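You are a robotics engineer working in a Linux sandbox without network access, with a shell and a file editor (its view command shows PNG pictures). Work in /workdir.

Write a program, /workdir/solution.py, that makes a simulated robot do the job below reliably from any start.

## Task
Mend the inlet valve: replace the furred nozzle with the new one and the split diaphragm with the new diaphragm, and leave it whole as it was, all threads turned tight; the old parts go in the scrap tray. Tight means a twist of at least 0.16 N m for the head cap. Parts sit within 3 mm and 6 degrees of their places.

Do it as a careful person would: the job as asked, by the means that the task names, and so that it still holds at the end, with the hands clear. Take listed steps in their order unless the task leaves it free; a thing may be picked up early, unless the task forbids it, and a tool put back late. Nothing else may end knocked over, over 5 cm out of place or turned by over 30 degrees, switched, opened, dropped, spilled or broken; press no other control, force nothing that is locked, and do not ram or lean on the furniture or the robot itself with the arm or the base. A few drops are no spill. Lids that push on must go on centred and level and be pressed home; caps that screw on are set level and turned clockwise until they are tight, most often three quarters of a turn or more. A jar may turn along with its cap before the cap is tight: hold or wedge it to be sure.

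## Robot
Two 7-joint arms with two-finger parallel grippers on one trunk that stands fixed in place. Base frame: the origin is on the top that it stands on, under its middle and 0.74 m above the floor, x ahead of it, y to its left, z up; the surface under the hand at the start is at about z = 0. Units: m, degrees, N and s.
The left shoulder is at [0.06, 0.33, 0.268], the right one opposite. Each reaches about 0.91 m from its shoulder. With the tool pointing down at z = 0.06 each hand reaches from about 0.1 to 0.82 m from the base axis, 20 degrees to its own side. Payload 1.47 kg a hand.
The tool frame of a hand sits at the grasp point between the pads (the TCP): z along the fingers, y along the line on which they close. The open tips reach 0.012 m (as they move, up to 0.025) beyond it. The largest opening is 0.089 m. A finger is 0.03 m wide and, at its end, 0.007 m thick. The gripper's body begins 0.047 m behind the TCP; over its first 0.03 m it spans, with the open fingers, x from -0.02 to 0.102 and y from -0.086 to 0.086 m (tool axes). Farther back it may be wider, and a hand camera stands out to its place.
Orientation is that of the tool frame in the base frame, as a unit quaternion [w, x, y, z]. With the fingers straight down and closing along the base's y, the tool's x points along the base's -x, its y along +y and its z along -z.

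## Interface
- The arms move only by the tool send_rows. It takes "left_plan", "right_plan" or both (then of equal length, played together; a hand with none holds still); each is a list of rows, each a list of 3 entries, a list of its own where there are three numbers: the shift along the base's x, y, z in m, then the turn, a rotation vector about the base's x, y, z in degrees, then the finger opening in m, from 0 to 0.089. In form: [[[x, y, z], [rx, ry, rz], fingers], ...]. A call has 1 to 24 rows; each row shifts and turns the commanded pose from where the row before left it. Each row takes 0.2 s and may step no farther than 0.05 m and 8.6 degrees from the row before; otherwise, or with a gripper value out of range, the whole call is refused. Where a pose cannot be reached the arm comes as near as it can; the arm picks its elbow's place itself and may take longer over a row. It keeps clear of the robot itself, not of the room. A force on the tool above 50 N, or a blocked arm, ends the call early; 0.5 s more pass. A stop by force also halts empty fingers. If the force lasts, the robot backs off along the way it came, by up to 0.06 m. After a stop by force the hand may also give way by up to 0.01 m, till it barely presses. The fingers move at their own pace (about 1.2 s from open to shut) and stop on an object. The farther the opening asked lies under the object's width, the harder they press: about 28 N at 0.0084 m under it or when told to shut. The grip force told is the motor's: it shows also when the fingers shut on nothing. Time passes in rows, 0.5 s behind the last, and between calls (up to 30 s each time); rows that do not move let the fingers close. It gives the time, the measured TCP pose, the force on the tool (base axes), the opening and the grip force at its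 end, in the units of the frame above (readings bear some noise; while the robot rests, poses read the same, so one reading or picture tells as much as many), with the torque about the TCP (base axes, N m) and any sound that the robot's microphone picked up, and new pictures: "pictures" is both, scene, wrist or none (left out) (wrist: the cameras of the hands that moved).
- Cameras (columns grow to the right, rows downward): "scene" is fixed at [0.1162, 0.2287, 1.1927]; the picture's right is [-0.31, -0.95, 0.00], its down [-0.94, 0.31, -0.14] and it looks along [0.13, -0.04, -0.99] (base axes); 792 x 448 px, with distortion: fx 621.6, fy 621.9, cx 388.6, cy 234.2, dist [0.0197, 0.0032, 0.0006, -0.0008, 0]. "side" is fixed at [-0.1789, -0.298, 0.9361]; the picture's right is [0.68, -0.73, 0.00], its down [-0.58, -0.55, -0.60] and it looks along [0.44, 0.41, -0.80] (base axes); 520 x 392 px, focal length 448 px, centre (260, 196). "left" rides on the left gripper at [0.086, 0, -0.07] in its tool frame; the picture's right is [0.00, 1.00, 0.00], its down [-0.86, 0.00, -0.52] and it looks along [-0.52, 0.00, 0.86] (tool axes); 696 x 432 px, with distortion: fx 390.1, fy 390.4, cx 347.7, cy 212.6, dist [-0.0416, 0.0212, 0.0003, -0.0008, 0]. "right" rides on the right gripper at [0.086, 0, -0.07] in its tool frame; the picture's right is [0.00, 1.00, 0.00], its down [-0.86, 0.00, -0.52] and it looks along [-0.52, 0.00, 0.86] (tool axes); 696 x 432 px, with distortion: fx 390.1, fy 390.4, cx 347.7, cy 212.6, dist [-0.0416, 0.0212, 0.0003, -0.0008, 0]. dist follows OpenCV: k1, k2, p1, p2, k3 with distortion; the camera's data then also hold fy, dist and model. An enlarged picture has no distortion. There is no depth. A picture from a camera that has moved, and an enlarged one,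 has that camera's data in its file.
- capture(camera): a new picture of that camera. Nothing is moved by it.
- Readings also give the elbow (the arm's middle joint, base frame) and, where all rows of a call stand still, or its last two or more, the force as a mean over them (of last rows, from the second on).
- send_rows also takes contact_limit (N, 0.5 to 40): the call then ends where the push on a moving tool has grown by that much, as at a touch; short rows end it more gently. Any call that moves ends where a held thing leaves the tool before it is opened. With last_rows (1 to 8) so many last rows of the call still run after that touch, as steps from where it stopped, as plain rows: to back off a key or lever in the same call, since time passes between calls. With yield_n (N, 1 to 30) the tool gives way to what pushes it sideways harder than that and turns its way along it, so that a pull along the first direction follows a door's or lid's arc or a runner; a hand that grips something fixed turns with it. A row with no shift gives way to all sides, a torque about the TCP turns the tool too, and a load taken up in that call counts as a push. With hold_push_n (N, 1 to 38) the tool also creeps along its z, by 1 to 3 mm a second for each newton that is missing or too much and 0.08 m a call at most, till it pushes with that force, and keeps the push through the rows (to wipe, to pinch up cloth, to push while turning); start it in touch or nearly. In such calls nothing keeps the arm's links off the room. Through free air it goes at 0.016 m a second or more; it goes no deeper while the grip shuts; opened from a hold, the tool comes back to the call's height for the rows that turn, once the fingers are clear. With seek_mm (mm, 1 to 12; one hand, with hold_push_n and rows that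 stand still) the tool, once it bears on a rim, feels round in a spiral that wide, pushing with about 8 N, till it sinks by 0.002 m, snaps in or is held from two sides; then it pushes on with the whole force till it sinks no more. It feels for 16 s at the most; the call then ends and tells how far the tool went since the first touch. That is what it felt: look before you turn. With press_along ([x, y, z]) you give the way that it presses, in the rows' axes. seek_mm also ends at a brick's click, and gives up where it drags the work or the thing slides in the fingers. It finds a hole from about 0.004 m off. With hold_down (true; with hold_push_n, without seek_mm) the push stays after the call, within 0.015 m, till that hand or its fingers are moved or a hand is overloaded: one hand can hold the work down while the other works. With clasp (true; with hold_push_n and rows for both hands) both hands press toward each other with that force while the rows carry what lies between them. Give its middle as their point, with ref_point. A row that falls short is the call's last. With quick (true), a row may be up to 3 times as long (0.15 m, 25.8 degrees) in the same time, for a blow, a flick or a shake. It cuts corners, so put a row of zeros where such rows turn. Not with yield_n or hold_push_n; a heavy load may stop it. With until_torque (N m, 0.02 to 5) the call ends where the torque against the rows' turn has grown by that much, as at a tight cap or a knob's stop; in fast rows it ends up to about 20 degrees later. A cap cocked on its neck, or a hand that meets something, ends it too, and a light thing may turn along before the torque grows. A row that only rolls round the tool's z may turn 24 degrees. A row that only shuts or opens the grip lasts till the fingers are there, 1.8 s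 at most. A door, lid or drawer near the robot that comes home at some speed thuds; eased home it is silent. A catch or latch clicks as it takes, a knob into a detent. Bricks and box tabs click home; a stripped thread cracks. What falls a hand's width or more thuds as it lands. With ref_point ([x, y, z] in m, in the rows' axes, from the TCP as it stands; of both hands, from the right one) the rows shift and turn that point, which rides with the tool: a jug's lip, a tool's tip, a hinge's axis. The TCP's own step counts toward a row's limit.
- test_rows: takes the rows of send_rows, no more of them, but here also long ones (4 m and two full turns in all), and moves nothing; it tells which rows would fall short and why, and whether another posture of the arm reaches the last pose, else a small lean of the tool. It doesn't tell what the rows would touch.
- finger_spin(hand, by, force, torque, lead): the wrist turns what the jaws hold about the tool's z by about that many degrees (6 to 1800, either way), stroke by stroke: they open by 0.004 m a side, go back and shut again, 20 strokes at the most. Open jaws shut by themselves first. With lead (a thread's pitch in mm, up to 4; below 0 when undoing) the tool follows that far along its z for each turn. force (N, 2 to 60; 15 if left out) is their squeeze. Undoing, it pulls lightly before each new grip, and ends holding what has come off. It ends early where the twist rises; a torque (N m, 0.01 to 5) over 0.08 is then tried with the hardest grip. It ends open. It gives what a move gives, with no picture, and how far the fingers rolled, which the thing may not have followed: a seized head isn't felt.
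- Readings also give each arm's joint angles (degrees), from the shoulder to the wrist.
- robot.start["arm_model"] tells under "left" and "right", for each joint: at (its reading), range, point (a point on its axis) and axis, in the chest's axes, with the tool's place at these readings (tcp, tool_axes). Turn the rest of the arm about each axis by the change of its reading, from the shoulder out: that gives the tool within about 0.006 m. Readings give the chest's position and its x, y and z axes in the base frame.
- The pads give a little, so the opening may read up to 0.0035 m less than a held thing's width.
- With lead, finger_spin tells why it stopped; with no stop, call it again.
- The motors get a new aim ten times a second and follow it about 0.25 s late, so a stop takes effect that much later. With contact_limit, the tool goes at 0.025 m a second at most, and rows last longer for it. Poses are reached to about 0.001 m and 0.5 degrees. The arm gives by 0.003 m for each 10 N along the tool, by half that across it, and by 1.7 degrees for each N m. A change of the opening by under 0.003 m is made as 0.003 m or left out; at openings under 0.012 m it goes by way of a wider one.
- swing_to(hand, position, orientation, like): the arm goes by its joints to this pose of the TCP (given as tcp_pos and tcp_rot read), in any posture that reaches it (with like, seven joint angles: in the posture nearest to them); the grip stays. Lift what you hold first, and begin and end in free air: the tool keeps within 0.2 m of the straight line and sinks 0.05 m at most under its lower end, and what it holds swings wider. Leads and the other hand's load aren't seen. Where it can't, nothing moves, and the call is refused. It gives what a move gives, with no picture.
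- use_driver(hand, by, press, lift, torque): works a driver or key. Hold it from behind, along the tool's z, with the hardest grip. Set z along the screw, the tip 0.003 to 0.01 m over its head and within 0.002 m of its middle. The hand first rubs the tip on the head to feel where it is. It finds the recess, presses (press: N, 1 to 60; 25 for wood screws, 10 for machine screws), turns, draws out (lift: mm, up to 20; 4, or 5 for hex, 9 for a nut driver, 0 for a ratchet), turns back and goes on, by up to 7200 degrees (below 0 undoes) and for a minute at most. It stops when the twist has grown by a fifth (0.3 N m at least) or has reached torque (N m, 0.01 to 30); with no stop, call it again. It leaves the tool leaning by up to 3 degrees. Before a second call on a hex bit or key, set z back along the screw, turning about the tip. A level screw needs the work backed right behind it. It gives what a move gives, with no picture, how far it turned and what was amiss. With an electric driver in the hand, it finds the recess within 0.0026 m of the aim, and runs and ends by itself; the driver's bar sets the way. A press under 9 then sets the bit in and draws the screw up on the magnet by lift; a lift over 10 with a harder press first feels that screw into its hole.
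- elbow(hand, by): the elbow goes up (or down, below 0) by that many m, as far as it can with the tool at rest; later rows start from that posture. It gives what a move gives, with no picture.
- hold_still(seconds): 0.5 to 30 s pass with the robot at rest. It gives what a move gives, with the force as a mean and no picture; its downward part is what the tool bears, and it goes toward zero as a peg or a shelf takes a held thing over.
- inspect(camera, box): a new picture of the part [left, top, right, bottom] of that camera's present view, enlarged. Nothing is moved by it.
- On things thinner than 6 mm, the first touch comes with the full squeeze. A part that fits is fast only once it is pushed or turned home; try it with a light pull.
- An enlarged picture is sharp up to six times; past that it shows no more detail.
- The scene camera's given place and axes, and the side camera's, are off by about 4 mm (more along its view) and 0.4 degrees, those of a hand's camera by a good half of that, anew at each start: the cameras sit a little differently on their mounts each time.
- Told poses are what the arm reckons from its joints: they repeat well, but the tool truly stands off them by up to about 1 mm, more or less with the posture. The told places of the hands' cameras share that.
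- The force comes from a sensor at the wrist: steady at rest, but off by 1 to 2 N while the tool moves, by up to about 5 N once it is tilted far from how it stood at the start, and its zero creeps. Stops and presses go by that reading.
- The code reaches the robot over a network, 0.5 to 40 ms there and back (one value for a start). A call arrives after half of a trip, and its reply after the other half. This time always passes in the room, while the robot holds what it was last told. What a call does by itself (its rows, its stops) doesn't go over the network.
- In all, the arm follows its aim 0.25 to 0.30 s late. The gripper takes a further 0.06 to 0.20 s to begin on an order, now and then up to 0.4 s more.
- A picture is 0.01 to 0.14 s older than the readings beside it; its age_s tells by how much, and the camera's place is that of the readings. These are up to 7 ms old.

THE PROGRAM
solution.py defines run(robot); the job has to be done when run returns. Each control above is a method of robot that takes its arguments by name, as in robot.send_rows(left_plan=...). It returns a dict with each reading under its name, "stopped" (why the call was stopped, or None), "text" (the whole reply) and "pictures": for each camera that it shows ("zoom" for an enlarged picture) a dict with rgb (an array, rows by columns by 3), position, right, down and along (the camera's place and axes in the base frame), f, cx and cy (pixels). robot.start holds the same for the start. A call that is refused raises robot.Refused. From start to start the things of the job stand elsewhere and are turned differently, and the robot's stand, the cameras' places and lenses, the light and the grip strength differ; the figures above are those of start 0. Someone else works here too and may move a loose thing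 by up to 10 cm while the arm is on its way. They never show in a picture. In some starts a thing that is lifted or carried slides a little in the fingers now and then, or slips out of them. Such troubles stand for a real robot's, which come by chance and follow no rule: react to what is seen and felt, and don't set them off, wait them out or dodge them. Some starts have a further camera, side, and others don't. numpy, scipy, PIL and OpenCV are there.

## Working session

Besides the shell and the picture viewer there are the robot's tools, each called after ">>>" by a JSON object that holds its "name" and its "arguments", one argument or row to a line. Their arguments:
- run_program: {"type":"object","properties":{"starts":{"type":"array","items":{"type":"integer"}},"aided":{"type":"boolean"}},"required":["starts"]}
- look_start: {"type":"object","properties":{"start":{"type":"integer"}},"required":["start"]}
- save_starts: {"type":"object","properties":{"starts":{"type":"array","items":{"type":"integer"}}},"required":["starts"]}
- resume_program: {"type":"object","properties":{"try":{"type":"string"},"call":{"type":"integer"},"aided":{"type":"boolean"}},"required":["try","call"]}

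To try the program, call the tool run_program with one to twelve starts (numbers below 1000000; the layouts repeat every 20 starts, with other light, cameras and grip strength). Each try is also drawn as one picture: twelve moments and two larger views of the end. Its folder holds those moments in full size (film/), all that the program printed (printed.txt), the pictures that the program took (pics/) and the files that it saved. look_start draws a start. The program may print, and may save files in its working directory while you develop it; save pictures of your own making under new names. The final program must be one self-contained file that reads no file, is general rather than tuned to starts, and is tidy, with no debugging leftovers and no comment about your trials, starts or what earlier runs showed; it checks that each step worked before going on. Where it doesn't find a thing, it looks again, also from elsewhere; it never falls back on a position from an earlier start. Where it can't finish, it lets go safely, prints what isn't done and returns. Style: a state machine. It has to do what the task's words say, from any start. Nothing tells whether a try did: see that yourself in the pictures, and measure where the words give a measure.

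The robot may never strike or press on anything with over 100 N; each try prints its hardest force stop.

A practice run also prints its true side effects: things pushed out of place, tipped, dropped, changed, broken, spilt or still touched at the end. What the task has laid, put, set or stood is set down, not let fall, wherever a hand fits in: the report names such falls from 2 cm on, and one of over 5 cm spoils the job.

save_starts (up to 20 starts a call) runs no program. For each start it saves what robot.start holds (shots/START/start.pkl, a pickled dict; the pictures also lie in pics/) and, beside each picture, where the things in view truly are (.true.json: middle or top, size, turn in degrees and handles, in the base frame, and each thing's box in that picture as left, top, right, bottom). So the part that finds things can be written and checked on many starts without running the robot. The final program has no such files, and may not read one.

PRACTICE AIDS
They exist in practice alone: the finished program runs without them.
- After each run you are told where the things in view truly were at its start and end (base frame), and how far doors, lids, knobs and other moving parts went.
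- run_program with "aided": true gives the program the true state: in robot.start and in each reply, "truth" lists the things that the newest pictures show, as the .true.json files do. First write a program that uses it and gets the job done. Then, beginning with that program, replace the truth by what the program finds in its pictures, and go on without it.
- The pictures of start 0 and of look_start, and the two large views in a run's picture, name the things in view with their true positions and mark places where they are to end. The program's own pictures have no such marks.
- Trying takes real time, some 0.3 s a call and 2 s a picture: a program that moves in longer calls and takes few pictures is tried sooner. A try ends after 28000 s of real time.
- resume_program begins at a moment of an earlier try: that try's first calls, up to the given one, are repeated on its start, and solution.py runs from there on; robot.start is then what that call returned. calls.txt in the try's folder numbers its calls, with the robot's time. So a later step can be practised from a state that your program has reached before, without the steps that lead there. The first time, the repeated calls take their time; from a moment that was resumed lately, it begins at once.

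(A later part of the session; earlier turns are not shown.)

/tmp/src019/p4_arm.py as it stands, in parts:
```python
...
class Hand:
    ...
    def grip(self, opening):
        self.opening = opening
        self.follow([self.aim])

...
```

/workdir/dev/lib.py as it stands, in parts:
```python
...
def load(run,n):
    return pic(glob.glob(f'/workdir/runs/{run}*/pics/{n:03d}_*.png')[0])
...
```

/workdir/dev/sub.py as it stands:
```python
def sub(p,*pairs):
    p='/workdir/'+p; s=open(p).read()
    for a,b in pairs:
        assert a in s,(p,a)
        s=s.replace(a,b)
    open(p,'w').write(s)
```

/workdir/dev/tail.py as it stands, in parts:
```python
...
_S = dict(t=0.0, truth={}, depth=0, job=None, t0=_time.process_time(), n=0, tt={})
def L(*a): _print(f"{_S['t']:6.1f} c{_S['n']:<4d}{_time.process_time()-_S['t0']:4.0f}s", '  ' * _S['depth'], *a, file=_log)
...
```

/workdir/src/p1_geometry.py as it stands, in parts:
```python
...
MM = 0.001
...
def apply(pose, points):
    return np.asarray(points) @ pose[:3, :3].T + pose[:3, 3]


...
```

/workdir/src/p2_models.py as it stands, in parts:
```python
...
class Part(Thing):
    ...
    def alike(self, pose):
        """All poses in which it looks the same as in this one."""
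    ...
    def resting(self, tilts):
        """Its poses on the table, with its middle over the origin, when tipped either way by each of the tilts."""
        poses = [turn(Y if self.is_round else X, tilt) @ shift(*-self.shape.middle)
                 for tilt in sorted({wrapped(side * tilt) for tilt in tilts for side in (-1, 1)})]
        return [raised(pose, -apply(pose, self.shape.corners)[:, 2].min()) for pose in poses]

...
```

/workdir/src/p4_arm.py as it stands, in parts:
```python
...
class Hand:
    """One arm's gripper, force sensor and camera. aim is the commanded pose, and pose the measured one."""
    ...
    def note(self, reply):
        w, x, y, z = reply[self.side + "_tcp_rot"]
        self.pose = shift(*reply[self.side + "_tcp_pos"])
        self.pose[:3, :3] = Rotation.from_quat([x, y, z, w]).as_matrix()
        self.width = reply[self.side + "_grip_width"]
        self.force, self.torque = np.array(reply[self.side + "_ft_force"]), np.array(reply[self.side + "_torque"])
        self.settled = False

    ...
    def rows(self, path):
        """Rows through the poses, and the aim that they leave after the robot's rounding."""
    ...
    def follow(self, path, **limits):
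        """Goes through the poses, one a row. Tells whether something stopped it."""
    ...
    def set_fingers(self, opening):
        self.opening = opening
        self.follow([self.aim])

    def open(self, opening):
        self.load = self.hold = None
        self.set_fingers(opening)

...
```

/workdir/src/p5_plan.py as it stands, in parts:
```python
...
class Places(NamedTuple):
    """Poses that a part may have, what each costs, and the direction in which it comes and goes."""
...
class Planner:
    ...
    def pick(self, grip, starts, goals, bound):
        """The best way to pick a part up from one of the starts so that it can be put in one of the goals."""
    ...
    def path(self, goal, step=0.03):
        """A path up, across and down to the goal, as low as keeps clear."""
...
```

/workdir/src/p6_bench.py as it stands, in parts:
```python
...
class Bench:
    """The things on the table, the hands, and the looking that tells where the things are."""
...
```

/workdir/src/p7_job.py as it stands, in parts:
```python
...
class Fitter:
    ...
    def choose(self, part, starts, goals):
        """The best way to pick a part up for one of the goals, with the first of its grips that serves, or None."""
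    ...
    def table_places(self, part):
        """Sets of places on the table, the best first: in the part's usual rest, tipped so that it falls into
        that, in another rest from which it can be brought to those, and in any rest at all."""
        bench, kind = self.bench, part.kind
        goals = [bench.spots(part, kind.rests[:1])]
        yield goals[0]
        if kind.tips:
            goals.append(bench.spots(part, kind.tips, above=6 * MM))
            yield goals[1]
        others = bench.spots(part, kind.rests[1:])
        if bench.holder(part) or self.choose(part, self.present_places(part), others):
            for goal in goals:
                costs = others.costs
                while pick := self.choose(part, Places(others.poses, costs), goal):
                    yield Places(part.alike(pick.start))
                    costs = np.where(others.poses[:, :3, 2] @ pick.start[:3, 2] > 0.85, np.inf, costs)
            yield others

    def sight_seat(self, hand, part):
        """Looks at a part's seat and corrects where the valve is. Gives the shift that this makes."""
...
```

```bash
cd /workdir; cat dev/tail.py; cat dev/mk.sh; cat dev/inj1.py; cat dev/t35.py; cat dev/t36.py; cat dev/lg.sh; cat dev/lib.py; cat dev/v.py; cat dev/sub.py
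```

```text
# ======== development logging (not part of the final program)
import time as _time, traceback as _tb, functools as _ft, pickle as _pk
_log = open('log.txt', 'w', buffering=1)
_print = print
np.set_printoptions(precision=1, suppress=True, linewidth=200)
_S = dict(t=0.0, truth={}, depth=0, job=None, t0=_time.process_time(), n=0, tt={})
def L(*a): _print(f"{_S['t']:6.1f} c{_S['n']:<4d}{_time.process_time()-_S['t0']:4.0f}s", '  ' * _S['depth'], *a, file=_log)
def print(*a): L('PRINT', *a); _print(f"[{_S['t']:.0f}]", *a)
class _Spy:
    def __init__(s, r): s._r = r; s.start = r.start; s.Refused = r.Refused; s._see(r.start)
    def _see(s, rep):
        _S['t'] = rep.get('time_s', _S['t'])
        _S['text'] = rep.get('text', '')
        t = rep.get('truth')
        if t:
            for x in (t['things'] if isinstance(t, dict) else t):
                if 'centre' in x: _S['truth'][x['name']] = x; _S['tt'][x['name']] = _S['n']
        if rep.get('stopped') and not any(x in rep['stopped'] for x in ('as much as', 'it sank and', 'torque grew')): L('STOP', rep['stopped'])
        for k in rep:
            if 'fall short' in k: L('SHORT', k, rep[k], {q: v for q, v in rep.items() if q not in (k, 'text', 'pictures', 'stopped', 'truth')})
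        snd = [k for k in rep if 'sound' in k or 'heard' in k]
        for k in snd: L('SOUND', k, rep[k])
    def __getattr__(s, name):
        f = getattr(s._r, name)
        def g(**k):
            _S['n'] += 1
            rep = f(**k); s._see(rep); return rep
        return g
def _err(part, pose):
    t = _S['truth'].get(part.name)
    if t is None or pose is None: return 'no truth'
    m = apply(pose, part.shape.middle)
    stale = '' if _S['n'] - _S['tt'][part.name] < 1 else f" (old {_S['n'] - _S['tt'][part.name]})"
    return f"err {(m - t['centre']) * 1000} tilt {angle(pose[:3, 2], Z):.0f}/{t.get('tilt')} yaw {heading(pose[:3, 0]):.1f}|{heading(pose[:3, 2]):.0f}/{t['yaw']}{stale}"
def _wrap(cls, name, post=None, pre=None):
    f = getattr(cls, name)
    @_ft.wraps(f)
    def g(*a, **k):
        if pre: pre(*a, **k)
        _S['depth'] += 1
        try: r = f(*a, **k)
        finally: _S['depth'] -= 1
        if post: post(r, *a, **k)
        return r
    setattr(cls, name, g)
_fits = []
_enc = {}
def _sh(shape):
    if id(shape) not in _enc: _enc[id(shape)] = (shape, [(type(x).__name__, x.__dict__) for x in shape.solids])
    return _enc[id(shape)][1]
def _pfit(r, s, shape, pose, views, slack, *a, **k):
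    _S['fit'] = s; s.k = len(_fits)
    _fits.append(dict(n=_S['n'], t=_S['t'], shape=_sh(shape), start=pose, pose=s.pose, slack=slack, axes=s.axes, support=s.support, scene=[(_sh(x), q) for x, q in s.scene], truth=dict(_S['truth']),
        views=[dict(key=int(v.rgb.sum()), pose=v.pose, tint=v.tint, screen=[(_sh(x), q) for x, q in v.screen]) for v in views]))
_wrap(Fit, '__init__', _pfit)
def _F(): f = _S['fit']; return f"#{f.k} sup {f.support:.2f} share {f.share:.2f} merit {getattr(f, 'merit', -1):.2f} moved {f.offset * f.slack}"
def _plook(v, h, *a, **k): v.t = _S['t']
_wrap(Hand, 'look', _plook)
def _pol(h, pose): return f"{h.side} p={pose[:3, 3] * 1000} az,spin,lean={h.arm.polar(pose)[[0, 3, 4, 5]].round()}"
def _verr():
    b = _S['job'].bench; t = _S.get('V')
    return f"valve err {(b.valve.pose[:2, 3] - t) * 1000} yaw {heading(b.valve.pose[:3, 0]):.2f}" if t is not None else ''
def _ploc(r, b, th, views):
    if th is b.valve and 'head cap' in _S['truth']: _S['V'] = np.round(np.array(_S['truth']['head cap']['centre'][:2]) / 0.005) * 0.005
    L('locate', th.name, r, None if th.pose is None else th.pose[:2, 3] * 1000, _verr() if th is b.valve and r else '')
_wrap(Bench, 'locate', _ploc)
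_wrap(Hand, 'calibrate', lambda r, h, v: L('calibrate', h.side, _F(), h.tint * 100))
_wrap(Bench, 'examine', lambda r, b, p, pt: L('examined', p.name, r, f'#{_S["k0"]}..', ' '.join(f"{angle(x['pose'][:3, 2], Z):.0f}:{x['merit']:.2f}" for x in _fits[_S['k0']:]), _err(p, p.pose)), lambda b, p, pt: (L('examine', p.name, pt * 1000), _S.__setitem__('k0', len(_fits))))
_wrap(Hand, 'can_follow', lambda r, h, p, *a: r or L('cannot', _pol(h, p[-1])))
_wrap(Fitter, 'bring', lambda r, f, p, c: L('place', _pol(r[0], r[1] @ inverse(r[0].hold)), f'tilt {angle(r[1][:3, 2], Z):.0f}'))
_wrap(Fitter, 'choose', lambda r, f, p, s, g: L('choose' if len(s.poses) < 25 else 'stage', p.name, r and _pol(r.hand, r.tool) + f" hold {apply(inverse(r.tool) @ r.start, p.shape.middle) * 1000} pitch {angle(r.tool[:3, 2], -r.start[:3, 2]):.0f} w{r.grip.width * 1000:.0f} cost {r.cost:.1f}"))
_wrap(Fitter, 'sight_seat', lambda r, f, h, p: L('sight_seat', p.name, _F(), _verr()))
_wrap(Fitter, 'sight_loose', lambda r, f, h, p: L('sight_loose', p.name, _F(), _err(p, p.pose)))
_wrap(Fitter, 'sight_load', lambda r, f, h: L('sight_load', h.load.name, _F(), _err(h.load, h.pose @ h.hold), '' if h.hold is _S['hold'] else '| CHANGED from ' + _err(h.load, h.pose @ _S['hold'])), lambda f, h: _S.__setitem__('hold', h.hold))
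def _pcs(r, b, p, v):
    f, h = _fits[-2], _fits[-1]
    L('seated', p.name, p.fitted, 'SUSPECT' if p.suspect else '', f"#{len(_fits) - 2} sup {f['support']:.2f} merit {_S['merit']:.2f} host {h['support']:.2f}/{_S['fit'].share:.2f}", 'off', (f['pose'] - h['pose'] @ p.seat.pose)[:2, 3] * 1000, (f['pose'] - f['start'])[:2, 3] * 1000, _err(p, f['pose']))
_wrap(Bench, 'check_seat', _pcs)
_wrap(Bench, 'sighting', lambda r, *a, **k: (_S.__setitem__('merit', r.merit), _fits[-1].update(merit=r.merit, name=a[1].name, colour=a[1].colour)))
def _pse(h):
    if not h.settled and _S.get('state') is State.TIGHTEN: _S['want'] = True
_wrap(Hand, 'settle', lambda r, h: _S.pop('want', 0) and _S.setdefault('T', []).append((round(_S['job'].fitter.turns_in(_S['job'].bench.cap), 2), int(h.width > 0.055), float(h.torque[2]))), _pse)
_wrap(Fitter, 'tighten', lambda r, f, c: L('torques', ' '.join(f"{a}{'o' if b else ':'}{c * 100:.0f}" for a, b, c in _S.pop('T'))))
_wrap(Hand, 'close_on', lambda r, h, p: p.name == 'head cap' and _S.get('quiet') or L('closed', p.name, f'w={h.width * 1000:.1f} F={h.force}'))
_wrap(Hand, 'feel', lambda r, h, g, *a: L('feel', r, 'left', (h.pose[:3, 3] - g[:3, 3]) * 1000, 'F', h.force, _pol(h, h.pose)))
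def _ptw(r, f, h, g, a, b, *x, **k): _S['quiet'] = True; r and L('twist', round(a), round(b), r, f'T={h.torque[2]:.3f} F={h.force} turns={f.turns_in(f.bench.cap):.2f}')
_wrap(Fitter, 'twist', _ptw)
_wrap(Hand, 'seek', lambda r, h, d: L('seek', h.pose[:3, 3] * 1000, 'F', h.force, _S['text'][-260:].replace('\n', ' ') if _VERBOSE else ''))
def _snap(job, key):
    b = job.bench
    d = dict(start=_S['start'], n=_S['n'], V=_S.get('V'), bare=b.bare, thread=job.fitter.thread.name,
             things=[{k: v for k, v in t.__dict__.items() if k in ('pose', 'fitted', 'measured', 'suspect', 'awkward')} for t in b.things],
             hands=[{**{k: v for k, v in h.__dict__.items() if k in ('aim', 'opening', 'mount', 'tint', 'hold')}, 'load': h.load and h.load.name} for h in b.hands])
    _snaps[_S['n']] = _snaps[key] = d
_snaps = {}
def run(robot):
    spy = _Spy(robot)
    if _RESUME:
        d = _pk.load(open(f'/workdir/runs/{_RESUME[0]}/snaps.pkl', 'rb'))[_RESUME[1]]
        spy.start = d['start']; _S['V'] = d['V']; _S['n'] = d['n']
    _S['start'] = {k: v for k, v in spy.start.items() if k != 'pictures'}
    _S['start']['pictures'] = {k: spy.start['pictures'][k] for k in ('left', 'right')}
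    job = _S['job'] = Job(spy)
    if _RESUME:
        b = job.bench; b.bare = d['bare']; rep = spy.hold_still(seconds=0.5); job.surveyed = True; job.fitter.thread = Thread[d['thread']]
        for t, x in zip(b.things + b.hands, d['things'] + d['hands']): t.__dict__.update(x)
        for h in b.hands: h.note(rep); h.load = next((p for p in b.parts if p.name == h.load), None)
    for st, act in list(job.actions.items()):
        def g(th, st=st, act=act):
            L('==', st.name, th.name); _S['quiet'] = False; _S['state'] = st; _snap(job, f'{st.name} {th.name}')
            if _STOP and _STOP(st, th): raise KeyboardInterrupt
            try: return act(th)
            except Trouble:
                if 'fit' in _S: L('last fit', _F())
                raise
        job.actions[st] = g
    try: job.run()
    except KeyboardInterrupt: pass
    except Exception: L(_tb.format_exc()); _print(_tb.format_exc()[-600:])
    import resource; L('rss', resource.getrusage(0).ru_maxrss // 1024)
    _pk.dump(_fits, open('fits.pkl', 'wb')); _pk.dump(_snaps, open('snaps.pkl', 'wb'))
_RESUME = _STOP = None
_VERBOSE = False
#!/bin/bash
cd /workdir; cat src/p[1-9]*.py > solution.py; [ "$1" = final ] || cat dev/tail.py $1 >> solution.py; python3 -c "import ast;ast.parse(open('solution.py').read())"
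_VERBOSE = True
_sl = Fitter.sight_load
def _sl2(f, h):
    _sl(f, h)
    if _S['state'].name == 'FIT' and _S.setdefault('done', {}).setdefault(h.load.name, _S['n']) == _S['n']:
        h.hold = (shift(0, 0.0015, 0.0018) if h.load.name == 'pivot pin' else shift(0.0022, 0.0012, 0) if h.load.name != 'float arm' else shift(0.001, 0.0015, 0)) @ h.hold
Fitter.sight_load = _sl2
exec(open('/workdir/dev/lib.py').read())
# offline: plan the recovery from random dropped poses
rng=np.random.default_rng(int(sys.argv[1])); N=int(sys.argv[2])
keys=sys.argv[3:]
runs=[os.path.basename(r) for r in sorted(glob.glob('/workdir/runs/01[89]_*'))]
for i in range(N):
    key=keys[i%len(keys)]; run=runs[rng.integers(len(runs))]
    try: job=restore(run,key)
    except KeyError: continue
    b=job.bench; f=job.fitter; p=next(q for q in b.parts if key.endswith(q.name))
    if b.holder(p): continue
    V=b.valve.pose[:2,3]; other=b.tray.pose[:2,3] if p in b.scrap else p.pose[:2,3]
    p.fitted=False
    pl=b.planner(b.hands[0],p)
    for _ in range(200):
        rests=p.resting(p.kind.rests[1:] if p is not b.pin else p.kind.rests); rest=rests[rng.integers(len(rests))]
        xy=V+(other-V)*max(0,rng.uniform(-0.3,1))+rng.normal(0,0.05,2)
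        lv=b.levels(np.r_[xy,0])[0]
        pose=shift(*xy,lv)@turn(Z,rng.uniform(0,360))@rest
        if pl.clearance(apply(raised(pose,0.0005),p.shape.skin(0.004)))>0: break
    p.pose=pose; t0=time.time(); out=[]
    d0=(xy-V)*1000
    for step in range(5):
        starts=Places(p.alike(p.pose))
        k=f.choose(p,starts,f.tray_places(p) if p in b.scrap else f.seat_places(p))
        if k: out.append(f'GO({k.hand.side[0]} {k.cost:.1f})'); break
        for n,pls in enumerate(f.table_places(p)):
            k=f.choose(p,starts,pls)
            if k: break
        if not k: out.append('STUCK'); break
        place,_=b.planner(k.hand,p).visit(pls,inverse(k.start)@k.tool,k.grip)
        out.append(f'{angle(place[:3,2],Z):.0f}[{n}]({k.hand.side[0]} {k.cost:.1f})')
        if p.settled(place,[0]) is None: place=shift(*apply(place,p.shape.middle)[:2])@turn(Z,heading(place[:3,0]))@p.resting((0,))[0]
        p.pose=place
    else: out.append('LOOP')
    print(run[-2:],p.name,f'tilt {angle(pose[:3,2],Z):.0f} hd {heading(pose[:3,2]):.0f} at',(xy*1000).round(),'rel',d0.round(),' '.join(out),f'{time.time()-t0:.0f}s',flush=True)
exec(open('/workdir/dev/lib.py').read())
job=restore('019_start47',sys.argv[1]); b=job.bench; f=job.fitter; p=next(q for q in b.parts if sys.argv[1].endswith(q.name))
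grip=p.kind.grips[int(sys.argv[2])]
starts=b.spots(p,eval(sys.argv[3])); goals=b.spots(p,eval(sys.argv[4]),0.006); poses,costs=grasps(grip)
print(len(poses),starts.costs.min(),goals.costs.min())
for h in b.hands[:1]:
    pl=b.planner(h,p); res=[]
    for k in range(len(poses)):
        g=pl.guesses(starts,poses[k],grip); g2=pl.guesses(goals,poses[k],grip)
        if np.isfinite(g.min()+g2.min()): res.append((costs[k]+g.min()+g2.min(),k,g.argmin(),g2.argmin()))
    res.sort(); print(h.side,len(res))
    for i,(c,k,a,z) in enumerate(res[:14]):
        def why(pose): return f"{h.arm.polar(pose)[[1,3,4,5]].round(2)} room {pl.room(pose,finger_points(grip))*1000:.1f} palm {apply(pose,PALM.corners)[:,2].min()*1000:.0f} solve {h.arm.solve(pose) is not None} reach {pl.reaches(pose)}"
        print(i,round(c,2),why(starts.poses[a]@poses[k]),'|',why(goals.poses[z]@poses[k]),round(pl.visit(starts,poses[k],grip)[1],1),round(pl.visit(goals,poses[k],grip)[1],1))
#!/bin/bash
# usage: lg.sh run from-pattern lines
sed -n "/${2:-.}/,\$p" /workdir/runs/$1/log.txt | sed 's/merit -1.00 //; s/  */ /g; s/az,spin,lean/a/; s/ -\?0\.\([] ]\)/ 0\1/g' | cut -c1-${4:-190} | head -${3:-50}
import sys, json, glob, pickle, time, os
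import numpy as np, cv2
src=''.join(open(f).read() for f in sorted(glob.glob('/workdir/src/p[1-9]*.py')))
exec(compile(src,'solution','exec'),globals())
np.set_printoptions(precision=2,suppress=True,linewidth=170)
def pic(f):
    c=json.load(open(f[:-4]+'.json')); c['rgb']=cv2.imread(f)[:,:,::-1].copy(); return c
def load(run,n):
    return pic(glob.glob(f'/workdir/runs/{run}*/pics/{n:03d}_*.png')[0])
def draw(view,scene,sc=1.0,gamma=1.0,occ=None):
    im=(255*(view.rgb[:,:,::-1]/255.)**gamma).astype(np.uint8)
    im=cv2.resize(im,None,fx=sc,fy=sc,interpolation=cv2.INTER_CUBIC)
    for shape,pose in scene:
        m=apply(pose,shape.middle)
        try: p,_=shape.edges(apply(inverse(pose),view.eye),max(5/sc/view.scale(m),0.0002))
        except ValueError: continue
        p=apply(pose,p); ok=view.shows(p,scene if occ is None else occ)
        for u,v in (view.project(p[ok])+0.5)*sc-0.5:
            cv2.circle(im,(int(u*16),int(v*16)),10,(0,255,0),-1,cv2.LINE_AA,4)
    return im
def mont(ims,cols,f='/tmp/a.png'):
    h=max(i.shape[0] for i in ims); w=max(i.shape[1] for i in ims)
    ims=[cv2.copyMakeBorder(i,0,h-i.shape[0],0,w-i.shape[1],0) for i in ims]
    while len(ims)%cols: ims.append(ims[0]*0)
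    cv2.imwrite(f,np.vstack([np.hstack(ims[i:i+cols]) for i in range(0,len(ims),cols)]))
def rel(a,b):
    return np.r_[(b[:3,3]-a[:3,3])*1000,turn_between(a,b)]
def survey_dir(n): return f'/workdir/runs/{"011" if n<10 else "012"}_start{n}'
def truth(n):
    T={}
    for f in glob.glob(f'/workdir/shots/{n}/pics/*.true.json'):
        for t in json.load(open(f))['things']:
            if 'centre' in t or t['name'] not in T: T[t['name']]=t
    return T
NOM=shift(0.086,0,-0.070)@turn(Y,-31.13)@turn(Z,90)
TOLD={'left':shift(0.0857,0.0003,-0.0702)@turn(Y,-31.13)@turn(Z,90),'right':shift(0.0857,0.0003,-0.0707)@turn(Y,-31.13)@turn(Z,90)}
_m={}
def mount(n,h):
    if (n,h) not in _m:
        fs=sorted(glob.glob(f'{survey_dir(n)}/pics/*_{h}.png'))[:3]
        f=Fit(fingers(0.0888),np.eye(4),[View(pic(x),NOM) for x in fs],(8,8,8,.3,.3,.3))
        _m[n,h]=inverse(f.pose)@NOM
    return _m[n,h]
def cview(p,n,h,g=None):
    tcp=View(p).pose@inverse(TOLD[h])
    v=View(p,tcp@mount(n,h),[] if g is None else [(fingers(g),tcp)]); v.tcp=tcp
    return v
def escore(view,shape,pose,scene,sig_mm):
    m=apply(pose,shape.middle); sc=view.scale(m)
    p,t=shape.edges(apply(inverse(pose),view.eye),max(4/sc,0.0005))
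    if not len(p): return 0
    p,t=apply(pose,p),t@pose[:3,:3].T
    ok=view.shows(p,list(scene)+[(shape,pose)]); p,t=p[ok],t[ok]
    if len(p)<3: return 0
    px=view.project(p); a=unit(view.project(p+1e-4*t)-px); n=np.column_stack([-a[:,1],a[:,0]])
    d=np.column_stack([2*n[:,0]**2-1,2*n.prod(1)])
    s=max(0.8,sig_mm*MM*sc); o=np.arange(-np.ceil(3*s),np.ceil(3*s)+1)
    f=sample(view.edges,px[:,None]+o[:,None]*n[:,None])
    e=np.maximum(2*np.einsum('nmi,ni->nm',f,d)-np.hypot(f[...,0],f[...,1]),0)
    return (np.minimum((e*np.exp(-.5*(o/s)**2)).sum(1),0.8)-0.25).sum()
def tune(make,P,items,sweeps=((0.8,1.0),(0.4,0.4),(0.25,0.15)),slack=(2,2,2,.3,.3,.3),fixed=()):
    """items: list of [view,pose,scene]"""
    for sig,st in sweeps:
        for it in items:
            if slack: it[1]=Fit(make(**P),it[1],[it[0]],it[3] if len(it)>3 else slack,it[2]).pose
        for k in P:
            if k in fixed: continue
            vals=P[k]+st*np.arange(-3,4)
            sc=[sum(escore(it[0],make(**{**P,k:x}),it[1],it[2],sig) for it in items) for x in vals]
            P[k]=round(float(vals[np.argmax(np.array(sc)-0.01*np.abs(np.arange(-3,4)))]),2)
        print(P,round(max(sc)),flush=True)
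    return P
_truth=truth
def truth(n):
    T=_truth(n)
    for k,nm,x,y,a in ((0,'leaflet',.519,.473,-89),(0,'spares block',.267,.379,-100),(6,'leaflet',.521,.479,-74),(2,'spares block',.172,.263,-117),(4,'spares block',.198,-.029,-95),(5,'spares block',.267,.333,-66),(11,'spares block',.294,.161,-89),(12,'spares block',.305,.164,-81),(15,'spares block',.189,.075,-127),(16,'spares block',.233,.2,-63),(18,'spares block',.266,.246,-63)):
        if k==n: T[nm]={'centre':[x,y,0],'yaw':a}
    if 'centre' not in T['scrap tray']: T['scrap tray']['centre']=T['scrap tray']['top']
    return T
def tpose(t): return shift(*t['centre'][:2])@turn(Z,t['yaw'])
def sviews(n):
    out=[]
    for h in ('left','right'):
        for f in sorted(glob.glob(f'{survey_dir(n)}/pics/*_{h}.png'))[:3]: out.append(cview(pic(f),n,h,0.0888))
    return out

def tinted(vs):
    for grp in (vs[:len(vs)//2],vs[len(vs)//2:]):
        t=np.median(np.vstack([v.tones[v.unscreened][::7] for v in grp]),0)[:2]
        for v in grp: v.tint=t
    return vs

def _mk(enc):
    out=[]
    for n,d in enc:
        o=object.__new__({'Box':Box,'Round':Round}[n]); o.__dict__.update(d); out.append(o)
    return Shape(*out)
class Rec:
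    def __init__(s,run):
        s.d=sorted(glob.glob(f'/workdir/runs/{run}*'))[-1] if not run.startswith('/') else run
        s.f=pickle.load(open(s.d+'/fits.pkl','rb'))
        kf=s.d+'/keys.pkl'
        if not os.path.exists(kf): pickle.dump({int(cv2.imread(f).sum()):f for f in glob.glob(s.d+'/pics/*.png')},open(kf,'wb'))
        s.keys=pickle.load(open(kf,'rb'))
    def __getitem__(s,k):
        r=dict(s.f[k]); r['shape']=_mk(r['shape']); r['scene']=[(_mk(x),q) for x,q in r['scene']]
        r['views']=[View(pic(s.keys[v['key']]),v['pose'],[(_mk(x),q) for x,q in v['screen']],v['tint']) for v in r['views']]
        r['frame']=np.eye(4); r['frame'][:3,:3]=r['axes']
        return r
def show(r,pose=None,sc=0.6,gamma=0.7,tag=''):
    out=[]
    for v in r['views']:
        sp=[(r['shape'],r['pose'] if pose is None else pose)]
        im=draw(v,sp,sc,gamma,sp+r['scene']); cv2.putText(im,tag,(3,14),0,0.5,(0,255,255),1); out.append(im)
    return out
def restore(run,key):
    d=pickle.load(open(sorted(glob.glob(f'/workdir/runs/{run}*'))[-1]+'/snaps.pkl','rb'))[key]
    class R: Refused=Trouble
    r=R(); r.start=d['start']; job=Job(r); b=job.bench; b.bare=d['bare']
    for t,x in zip(b.things+b.hands,d['things']+d['hands']): t.__dict__.update(x)
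    for h in b.hands: h.pose=h.aim; h.load=next((p for p in b.parts if p.name==h.load),None)
    return job
exec(open('/workdir/dev/lib.py').read())
ims=[]; R=None
for a in sys.argv[1:]:
    if '_' in a: R=Rec(a)
    else: r=R[int(a)]; ims+=show(r,tag=f"{R.d[-8:]} #{a} t={r['t']} {r['support']:.2f}")
mont(ims,4 if len(ims)>3 else len(ims))
def sub(p,*pairs):
    p='/workdir/'+p; s=open(p).read()
    for a,b in pairs:
        assert a in s,(p,a)
        s=s.replace(a,b)
    open(p,'w').write(s)
```

```bash
cd /workdir; (timeout 500 python3 dev/t35.py 1 16 "FIT new nozzle" "FIT seat ring" "FIT new diaphragm" "FIT head cap" "FIT pivot pin" > /tmp/o1.txt 2>&1 &) ; timeout 400 python3 dev/t36.py "FIT float arm" 1 "(90,)" "(28,)" | head -8; sleep 200; cat /tmp/o1.txt
```

```text
418 0.8018076901510399 0.7598082459344998
right 150
0 6.47 [ 0.41 65.23 -0.    0.  ] room 24.0 palm 93 solve True reach True | [  0.46 -40.81  46.93 -40.52] room -8.2 palm 24 solve True reach True 2.1 inf
1 6.52 [ 0.41 65.62 -0.    0.  ] room 24.0 palm 93 solve True reach True | [  0.45 -41.06  46.75 -40.72] room -8.2 palm 24 solve True reach True 2.1 inf
2 6.57 [ 0.41 66.   -0.    0.  ] room 24.0 palm 93 solve True reach True | [  0.45 -41.31  46.57 -40.93] room -8.2 palm 24 solve True reach True 2.1 inf
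3 6.63 [ 0.41 65.23 -0.    0.  ] room 25.0 palm 94 solve True reach True | [  0.45 -40.69  47.01 -40.42] room -7.5 palm 25 solve True reach True 2.1 inf
4 6.68 [ 0.41 65.62 -0.    0.  ] room 25.0 palm 94 solve True reach True | [  0.45 -40.93  46.84 -40.62] room -7.5 palm 25 solve True reach True 2.1 inf
5 6.68 [ 0.41 66.39 -0.    0.  ] room 24.0 palm 93 solve True reach True | [  0.45 -41.56  46.39 -41.13] room -8.2 palm 24 solve True reach True 2.1 inf
30 seat ring tilt 90 hd 152 at [265. 220.] rel [-65.  45.] 90[2](l 2.6) GO(l 3.1) 32s
49 new diaphragm tilt 135 hd 109 at [159. -88.] rel [-72. -63.] 135[2](r 3.0) 50[1](r 4.1) GO(r 0.1) 23s
38 pivot pin tilt 90 hd 166 at [403. 174.] rel [74. 48.] GO(l 2.1) 3s
36 seat ring tilt 90 hd 150 at [403. -39.] rel [124. -65.] 30[1](r 5.4) GO(l 0.0) 10s
38 new diaphragm tilt 180 hd 51 at [230. 190.] rel [-100.   64.] 135[2](l 1.8) 50[1](l 3.9) GO(l 0.3) 12s
47 pivot pin tilt 0 hd 0 at [333. 201.] rel [  2. 126.] 50[1](l 1.8) 50[1](l 1.8) 50[1](l 1.8) 50[1](l 1.8) 50[1](l 1.8) LOOP 15s
40 new nozzle tilt 90 hd 29 at [366. 151.] rel [ 37. -25.] 90[1](l 3.4) 0[0](l 5.2) GO(l 0.5) 24s
27 seat ring tilt 90 hd 99 at [396. 444.] rel [ 65. 370.] 30[1](l 4.0) GO(r 0.0) 7s
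49 new diaphragm tilt 180 hd -79 at [ 134. -155.] rel [ -96. -129.] 135[2](r 2.1) 50[1](r 4.1) GO(r 0.1) 19s
27 pivot pin tilt 90 hd 174 at [281. 190.] rel [-49. 115.] GO(l 2.0) 1s
34 new nozzle tilt 90 hd 62 at [311. 105.] rel [31. 80.] 0[0](l 6.1) GO(r 0.6) 3s
```

```bash
cd /workdir; pkill -f t35.py; cat /tmp/o1.txt | tail -5; cat > /tmp/ed.py <<'EOF'
exec(open('/workdir/dev/sub.py').read())
sub('src/p7_job.py',("above=6 * MM))","above=max(part.radius / 7, 6 * MM)))"),
("""                costs = others.costs
                while pick := self.choose(part, Places(others.poses, costs), goal):
                    yield Places(part.alike(pick.start))
                    costs = np.where(others.poses[:, :3, 2] @ pick.start[:3, 2] > 0.85, np.inf, costs)
""","""                costs = others.costs
                for _ in range(4):
                    if not (pick := self.choose(part, Places(others.poses, costs), goal)):
                        break
                    yield Places(part.alike(pick.start))
                    costs = np.where(others.poses[:, :3, 2] @ pick.start[:3, 2] > 0.85, np.inf, costs)
"""))
sub('dev/t35.py',("p.resting((0,))[0]","p.resting(p.kind.rests[:1])[0]"))
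EOF
python3 /tmp/ed.py; (timeout 400 python3 dev/t35.py 2 10 "FIT float arm" > /tmp/o1.txt 2>&1 &) ; timeout 400 python3 dev/t35.py 3 14 "FIT head cap" "FIT new nozzle" "SCRAP furred nozzle" "SCRAP split diaphragm"; cat /tmp/o1.txt
```

```text
40 new nozzle tilt 90 hd 29 at [366. 151.] rel [ 37. -25.] 90[1](l 3.4) 0[0](l 5.2) GO(l 0.5) 24s
27 seat ring tilt 90 hd 99 at [396. 444.] rel [ 65. 370.] 30[1](l 4.0) GO(r 0.0) 7s
49 new diaphragm tilt 180 hd -79 at [ 134. -155.] rel [ -96. -129.] 135[2](r 2.1) 50[1](r 4.1) GO(r 0.1) 19s
27 pivot pin tilt 90 hd 174 at [281. 190.] rel [-49. 115.] GO(l 2.0) 1s
34 new nozzle tilt 90 hd 62 at [311. 105.] rel [31. 80.] 0[0](l 6.1) GO(r 0.6) 3s
42 head cap tilt 90 hd -139 at [297. 160.] rel [17. 36.] 90[2](l 2.2) GO(l 3.4) 50s
38 new nozzle tilt 90 hd 86 at [330. 167.] rel [ 1. 41.] 0[0](l 6.0) GO(l 0.5) 5s
37 furred nozzle tilt 90 hd 113 at [357.  52.] rel [77. 27.] GO(r 4.6) 1s
21 split diaphragm tilt 180 hd 155 at [ 218. -100.] rel [-63. -75.] GO(r 2.2) 6s
35 head cap tilt 90 hd -100 at [330. 150.] rel [ -1. 125.] GO(r 6.3) 4s
26 new nozzle tilt 90 hd -65 at [237. 115.] rel [-93. -59.] 90[1](r 3.6) 0[0](r 5.6) GO(r 1.7) 18s
27 furred nozzle tilt 90 hd -54 at [ 261. -105.] rel [ -69. -180.] GO(r 4.4) 1s
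38 split diaphragm tilt 135 hd -75 at [295. -25.] rel [ -34. -151.] STUCK 3s
37 head cap tilt 90 hd -89 at [305. -57.] rel [ 25. -82.] STUCK 23s
29 new nozzle tilt 90 hd -77 at [ 115. -124.] rel [-114.  -98.] 90[1](r 3.1) 0[0](r 5.4) GO(r 0.6) 14s
59 furred nozzle tilt 90 hd -110 at [ 310. -135.] rel [ 80. -60.] GO(r 1.5) 1s
40 split diaphragm tilt 135 hd 177 at [ 267. -135.] rel [ -63. -309.] STUCK 3s
27 head cap tilt 90 hd 16 at [266. 635.] rel [-65. 561.] GO(l 3.5) 3s
47 new nozzle tilt 90 hd -148 at [290. 144.] rel [-40.  69.] 90[1](r 2.7) 0[0](r 5.0) GO(r 0.5) 12s
47 float arm tilt 90 hd -54 at [313.  -2.] rel [-17. -78.] 28[1](l 5.8) GO(l 1.1) 12s
42 float arm tilt 90 hd 9 at [317. 105.] rel [ 37. -20.] STUCK 8s
26 float arm tilt 90 hd -51 at [ 499. -393.] rel [ 169. -567.] 28[1](r 5.1) GO(r 0.1) 6s
29 float arm tilt 90 hd -56 at [ 394. -173.] rel [ 164. -149.] 28[1](r 4.9) GO(r 0.6) 5s
47 float arm tilt 90 hd 168 at [401. 367.] rel [ 71. 292.] 28[1](l 4.9) GO(l 1.6) 3s
30 float arm tilt 90 hd 31 at [353.  16.] rel [  23. -159.] 28[1](r 5.2) GO(r 0.2) 10s
38 float arm tilt 90 hd 64 at [349. 256.] rel [ 20. 131.] 28[1](l 6.2) GO(l 2.1) 6s
```

```bash
cd /workdir; cat > dev/inj2.py <<'EOF'
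# practice only: lets go of a carried part on the way, to exercise the recovery
_P = 0.3
_tv, _go = Bench.travel, Hand.go
def _rng():
    if 'rng' not in _S: _S['rng'] = np.random.default_rng(int(_S['start']['pictures']['left']['rgb'].sum()))
    return _S['rng']
def _tv2(b, h, goal, *onward):
    _S['drop'] = h if h.load and _S.setdefault('drops', []).count(h.load.name) < 1 and len(_S['drops']) < 4 and _rng().random() < _P else None
    try: return _tv(b, h, goal, *onward)
    finally: _S['drop'] = None
def _go2(h, path, **k):
    if _S.get('drop') is h and len(path) > 3:
        _S['drop'] = None; _S['drops'].append(h.load.name)
        i = int(_rng().integers(1, len(path) - 1))
        h.follow(path[:i]); sq = h.opening; h.opening = h.load.grip.width + 0.008
        L('DROP', h.load.name, 'at', apply(h.pose @ h.hold, h.load.shape.middle) * 1000, f'row {i}/{len(path)}')
        plan, h.aim = h.rows(path[i:i + 2]); h.note(h.robot.send_rows(**plan)); h.robot.hold_still(seconds=1.0)
        h.set_fingers(sq)
        L('STILL HELD'); path = path[i + 1:]
    return _go(h, path, **k)
Bench.travel, Hand.go = _tv2, _go2
EOF
dev/mk.sh dev/inj2.py
```

```text
(no output)
```

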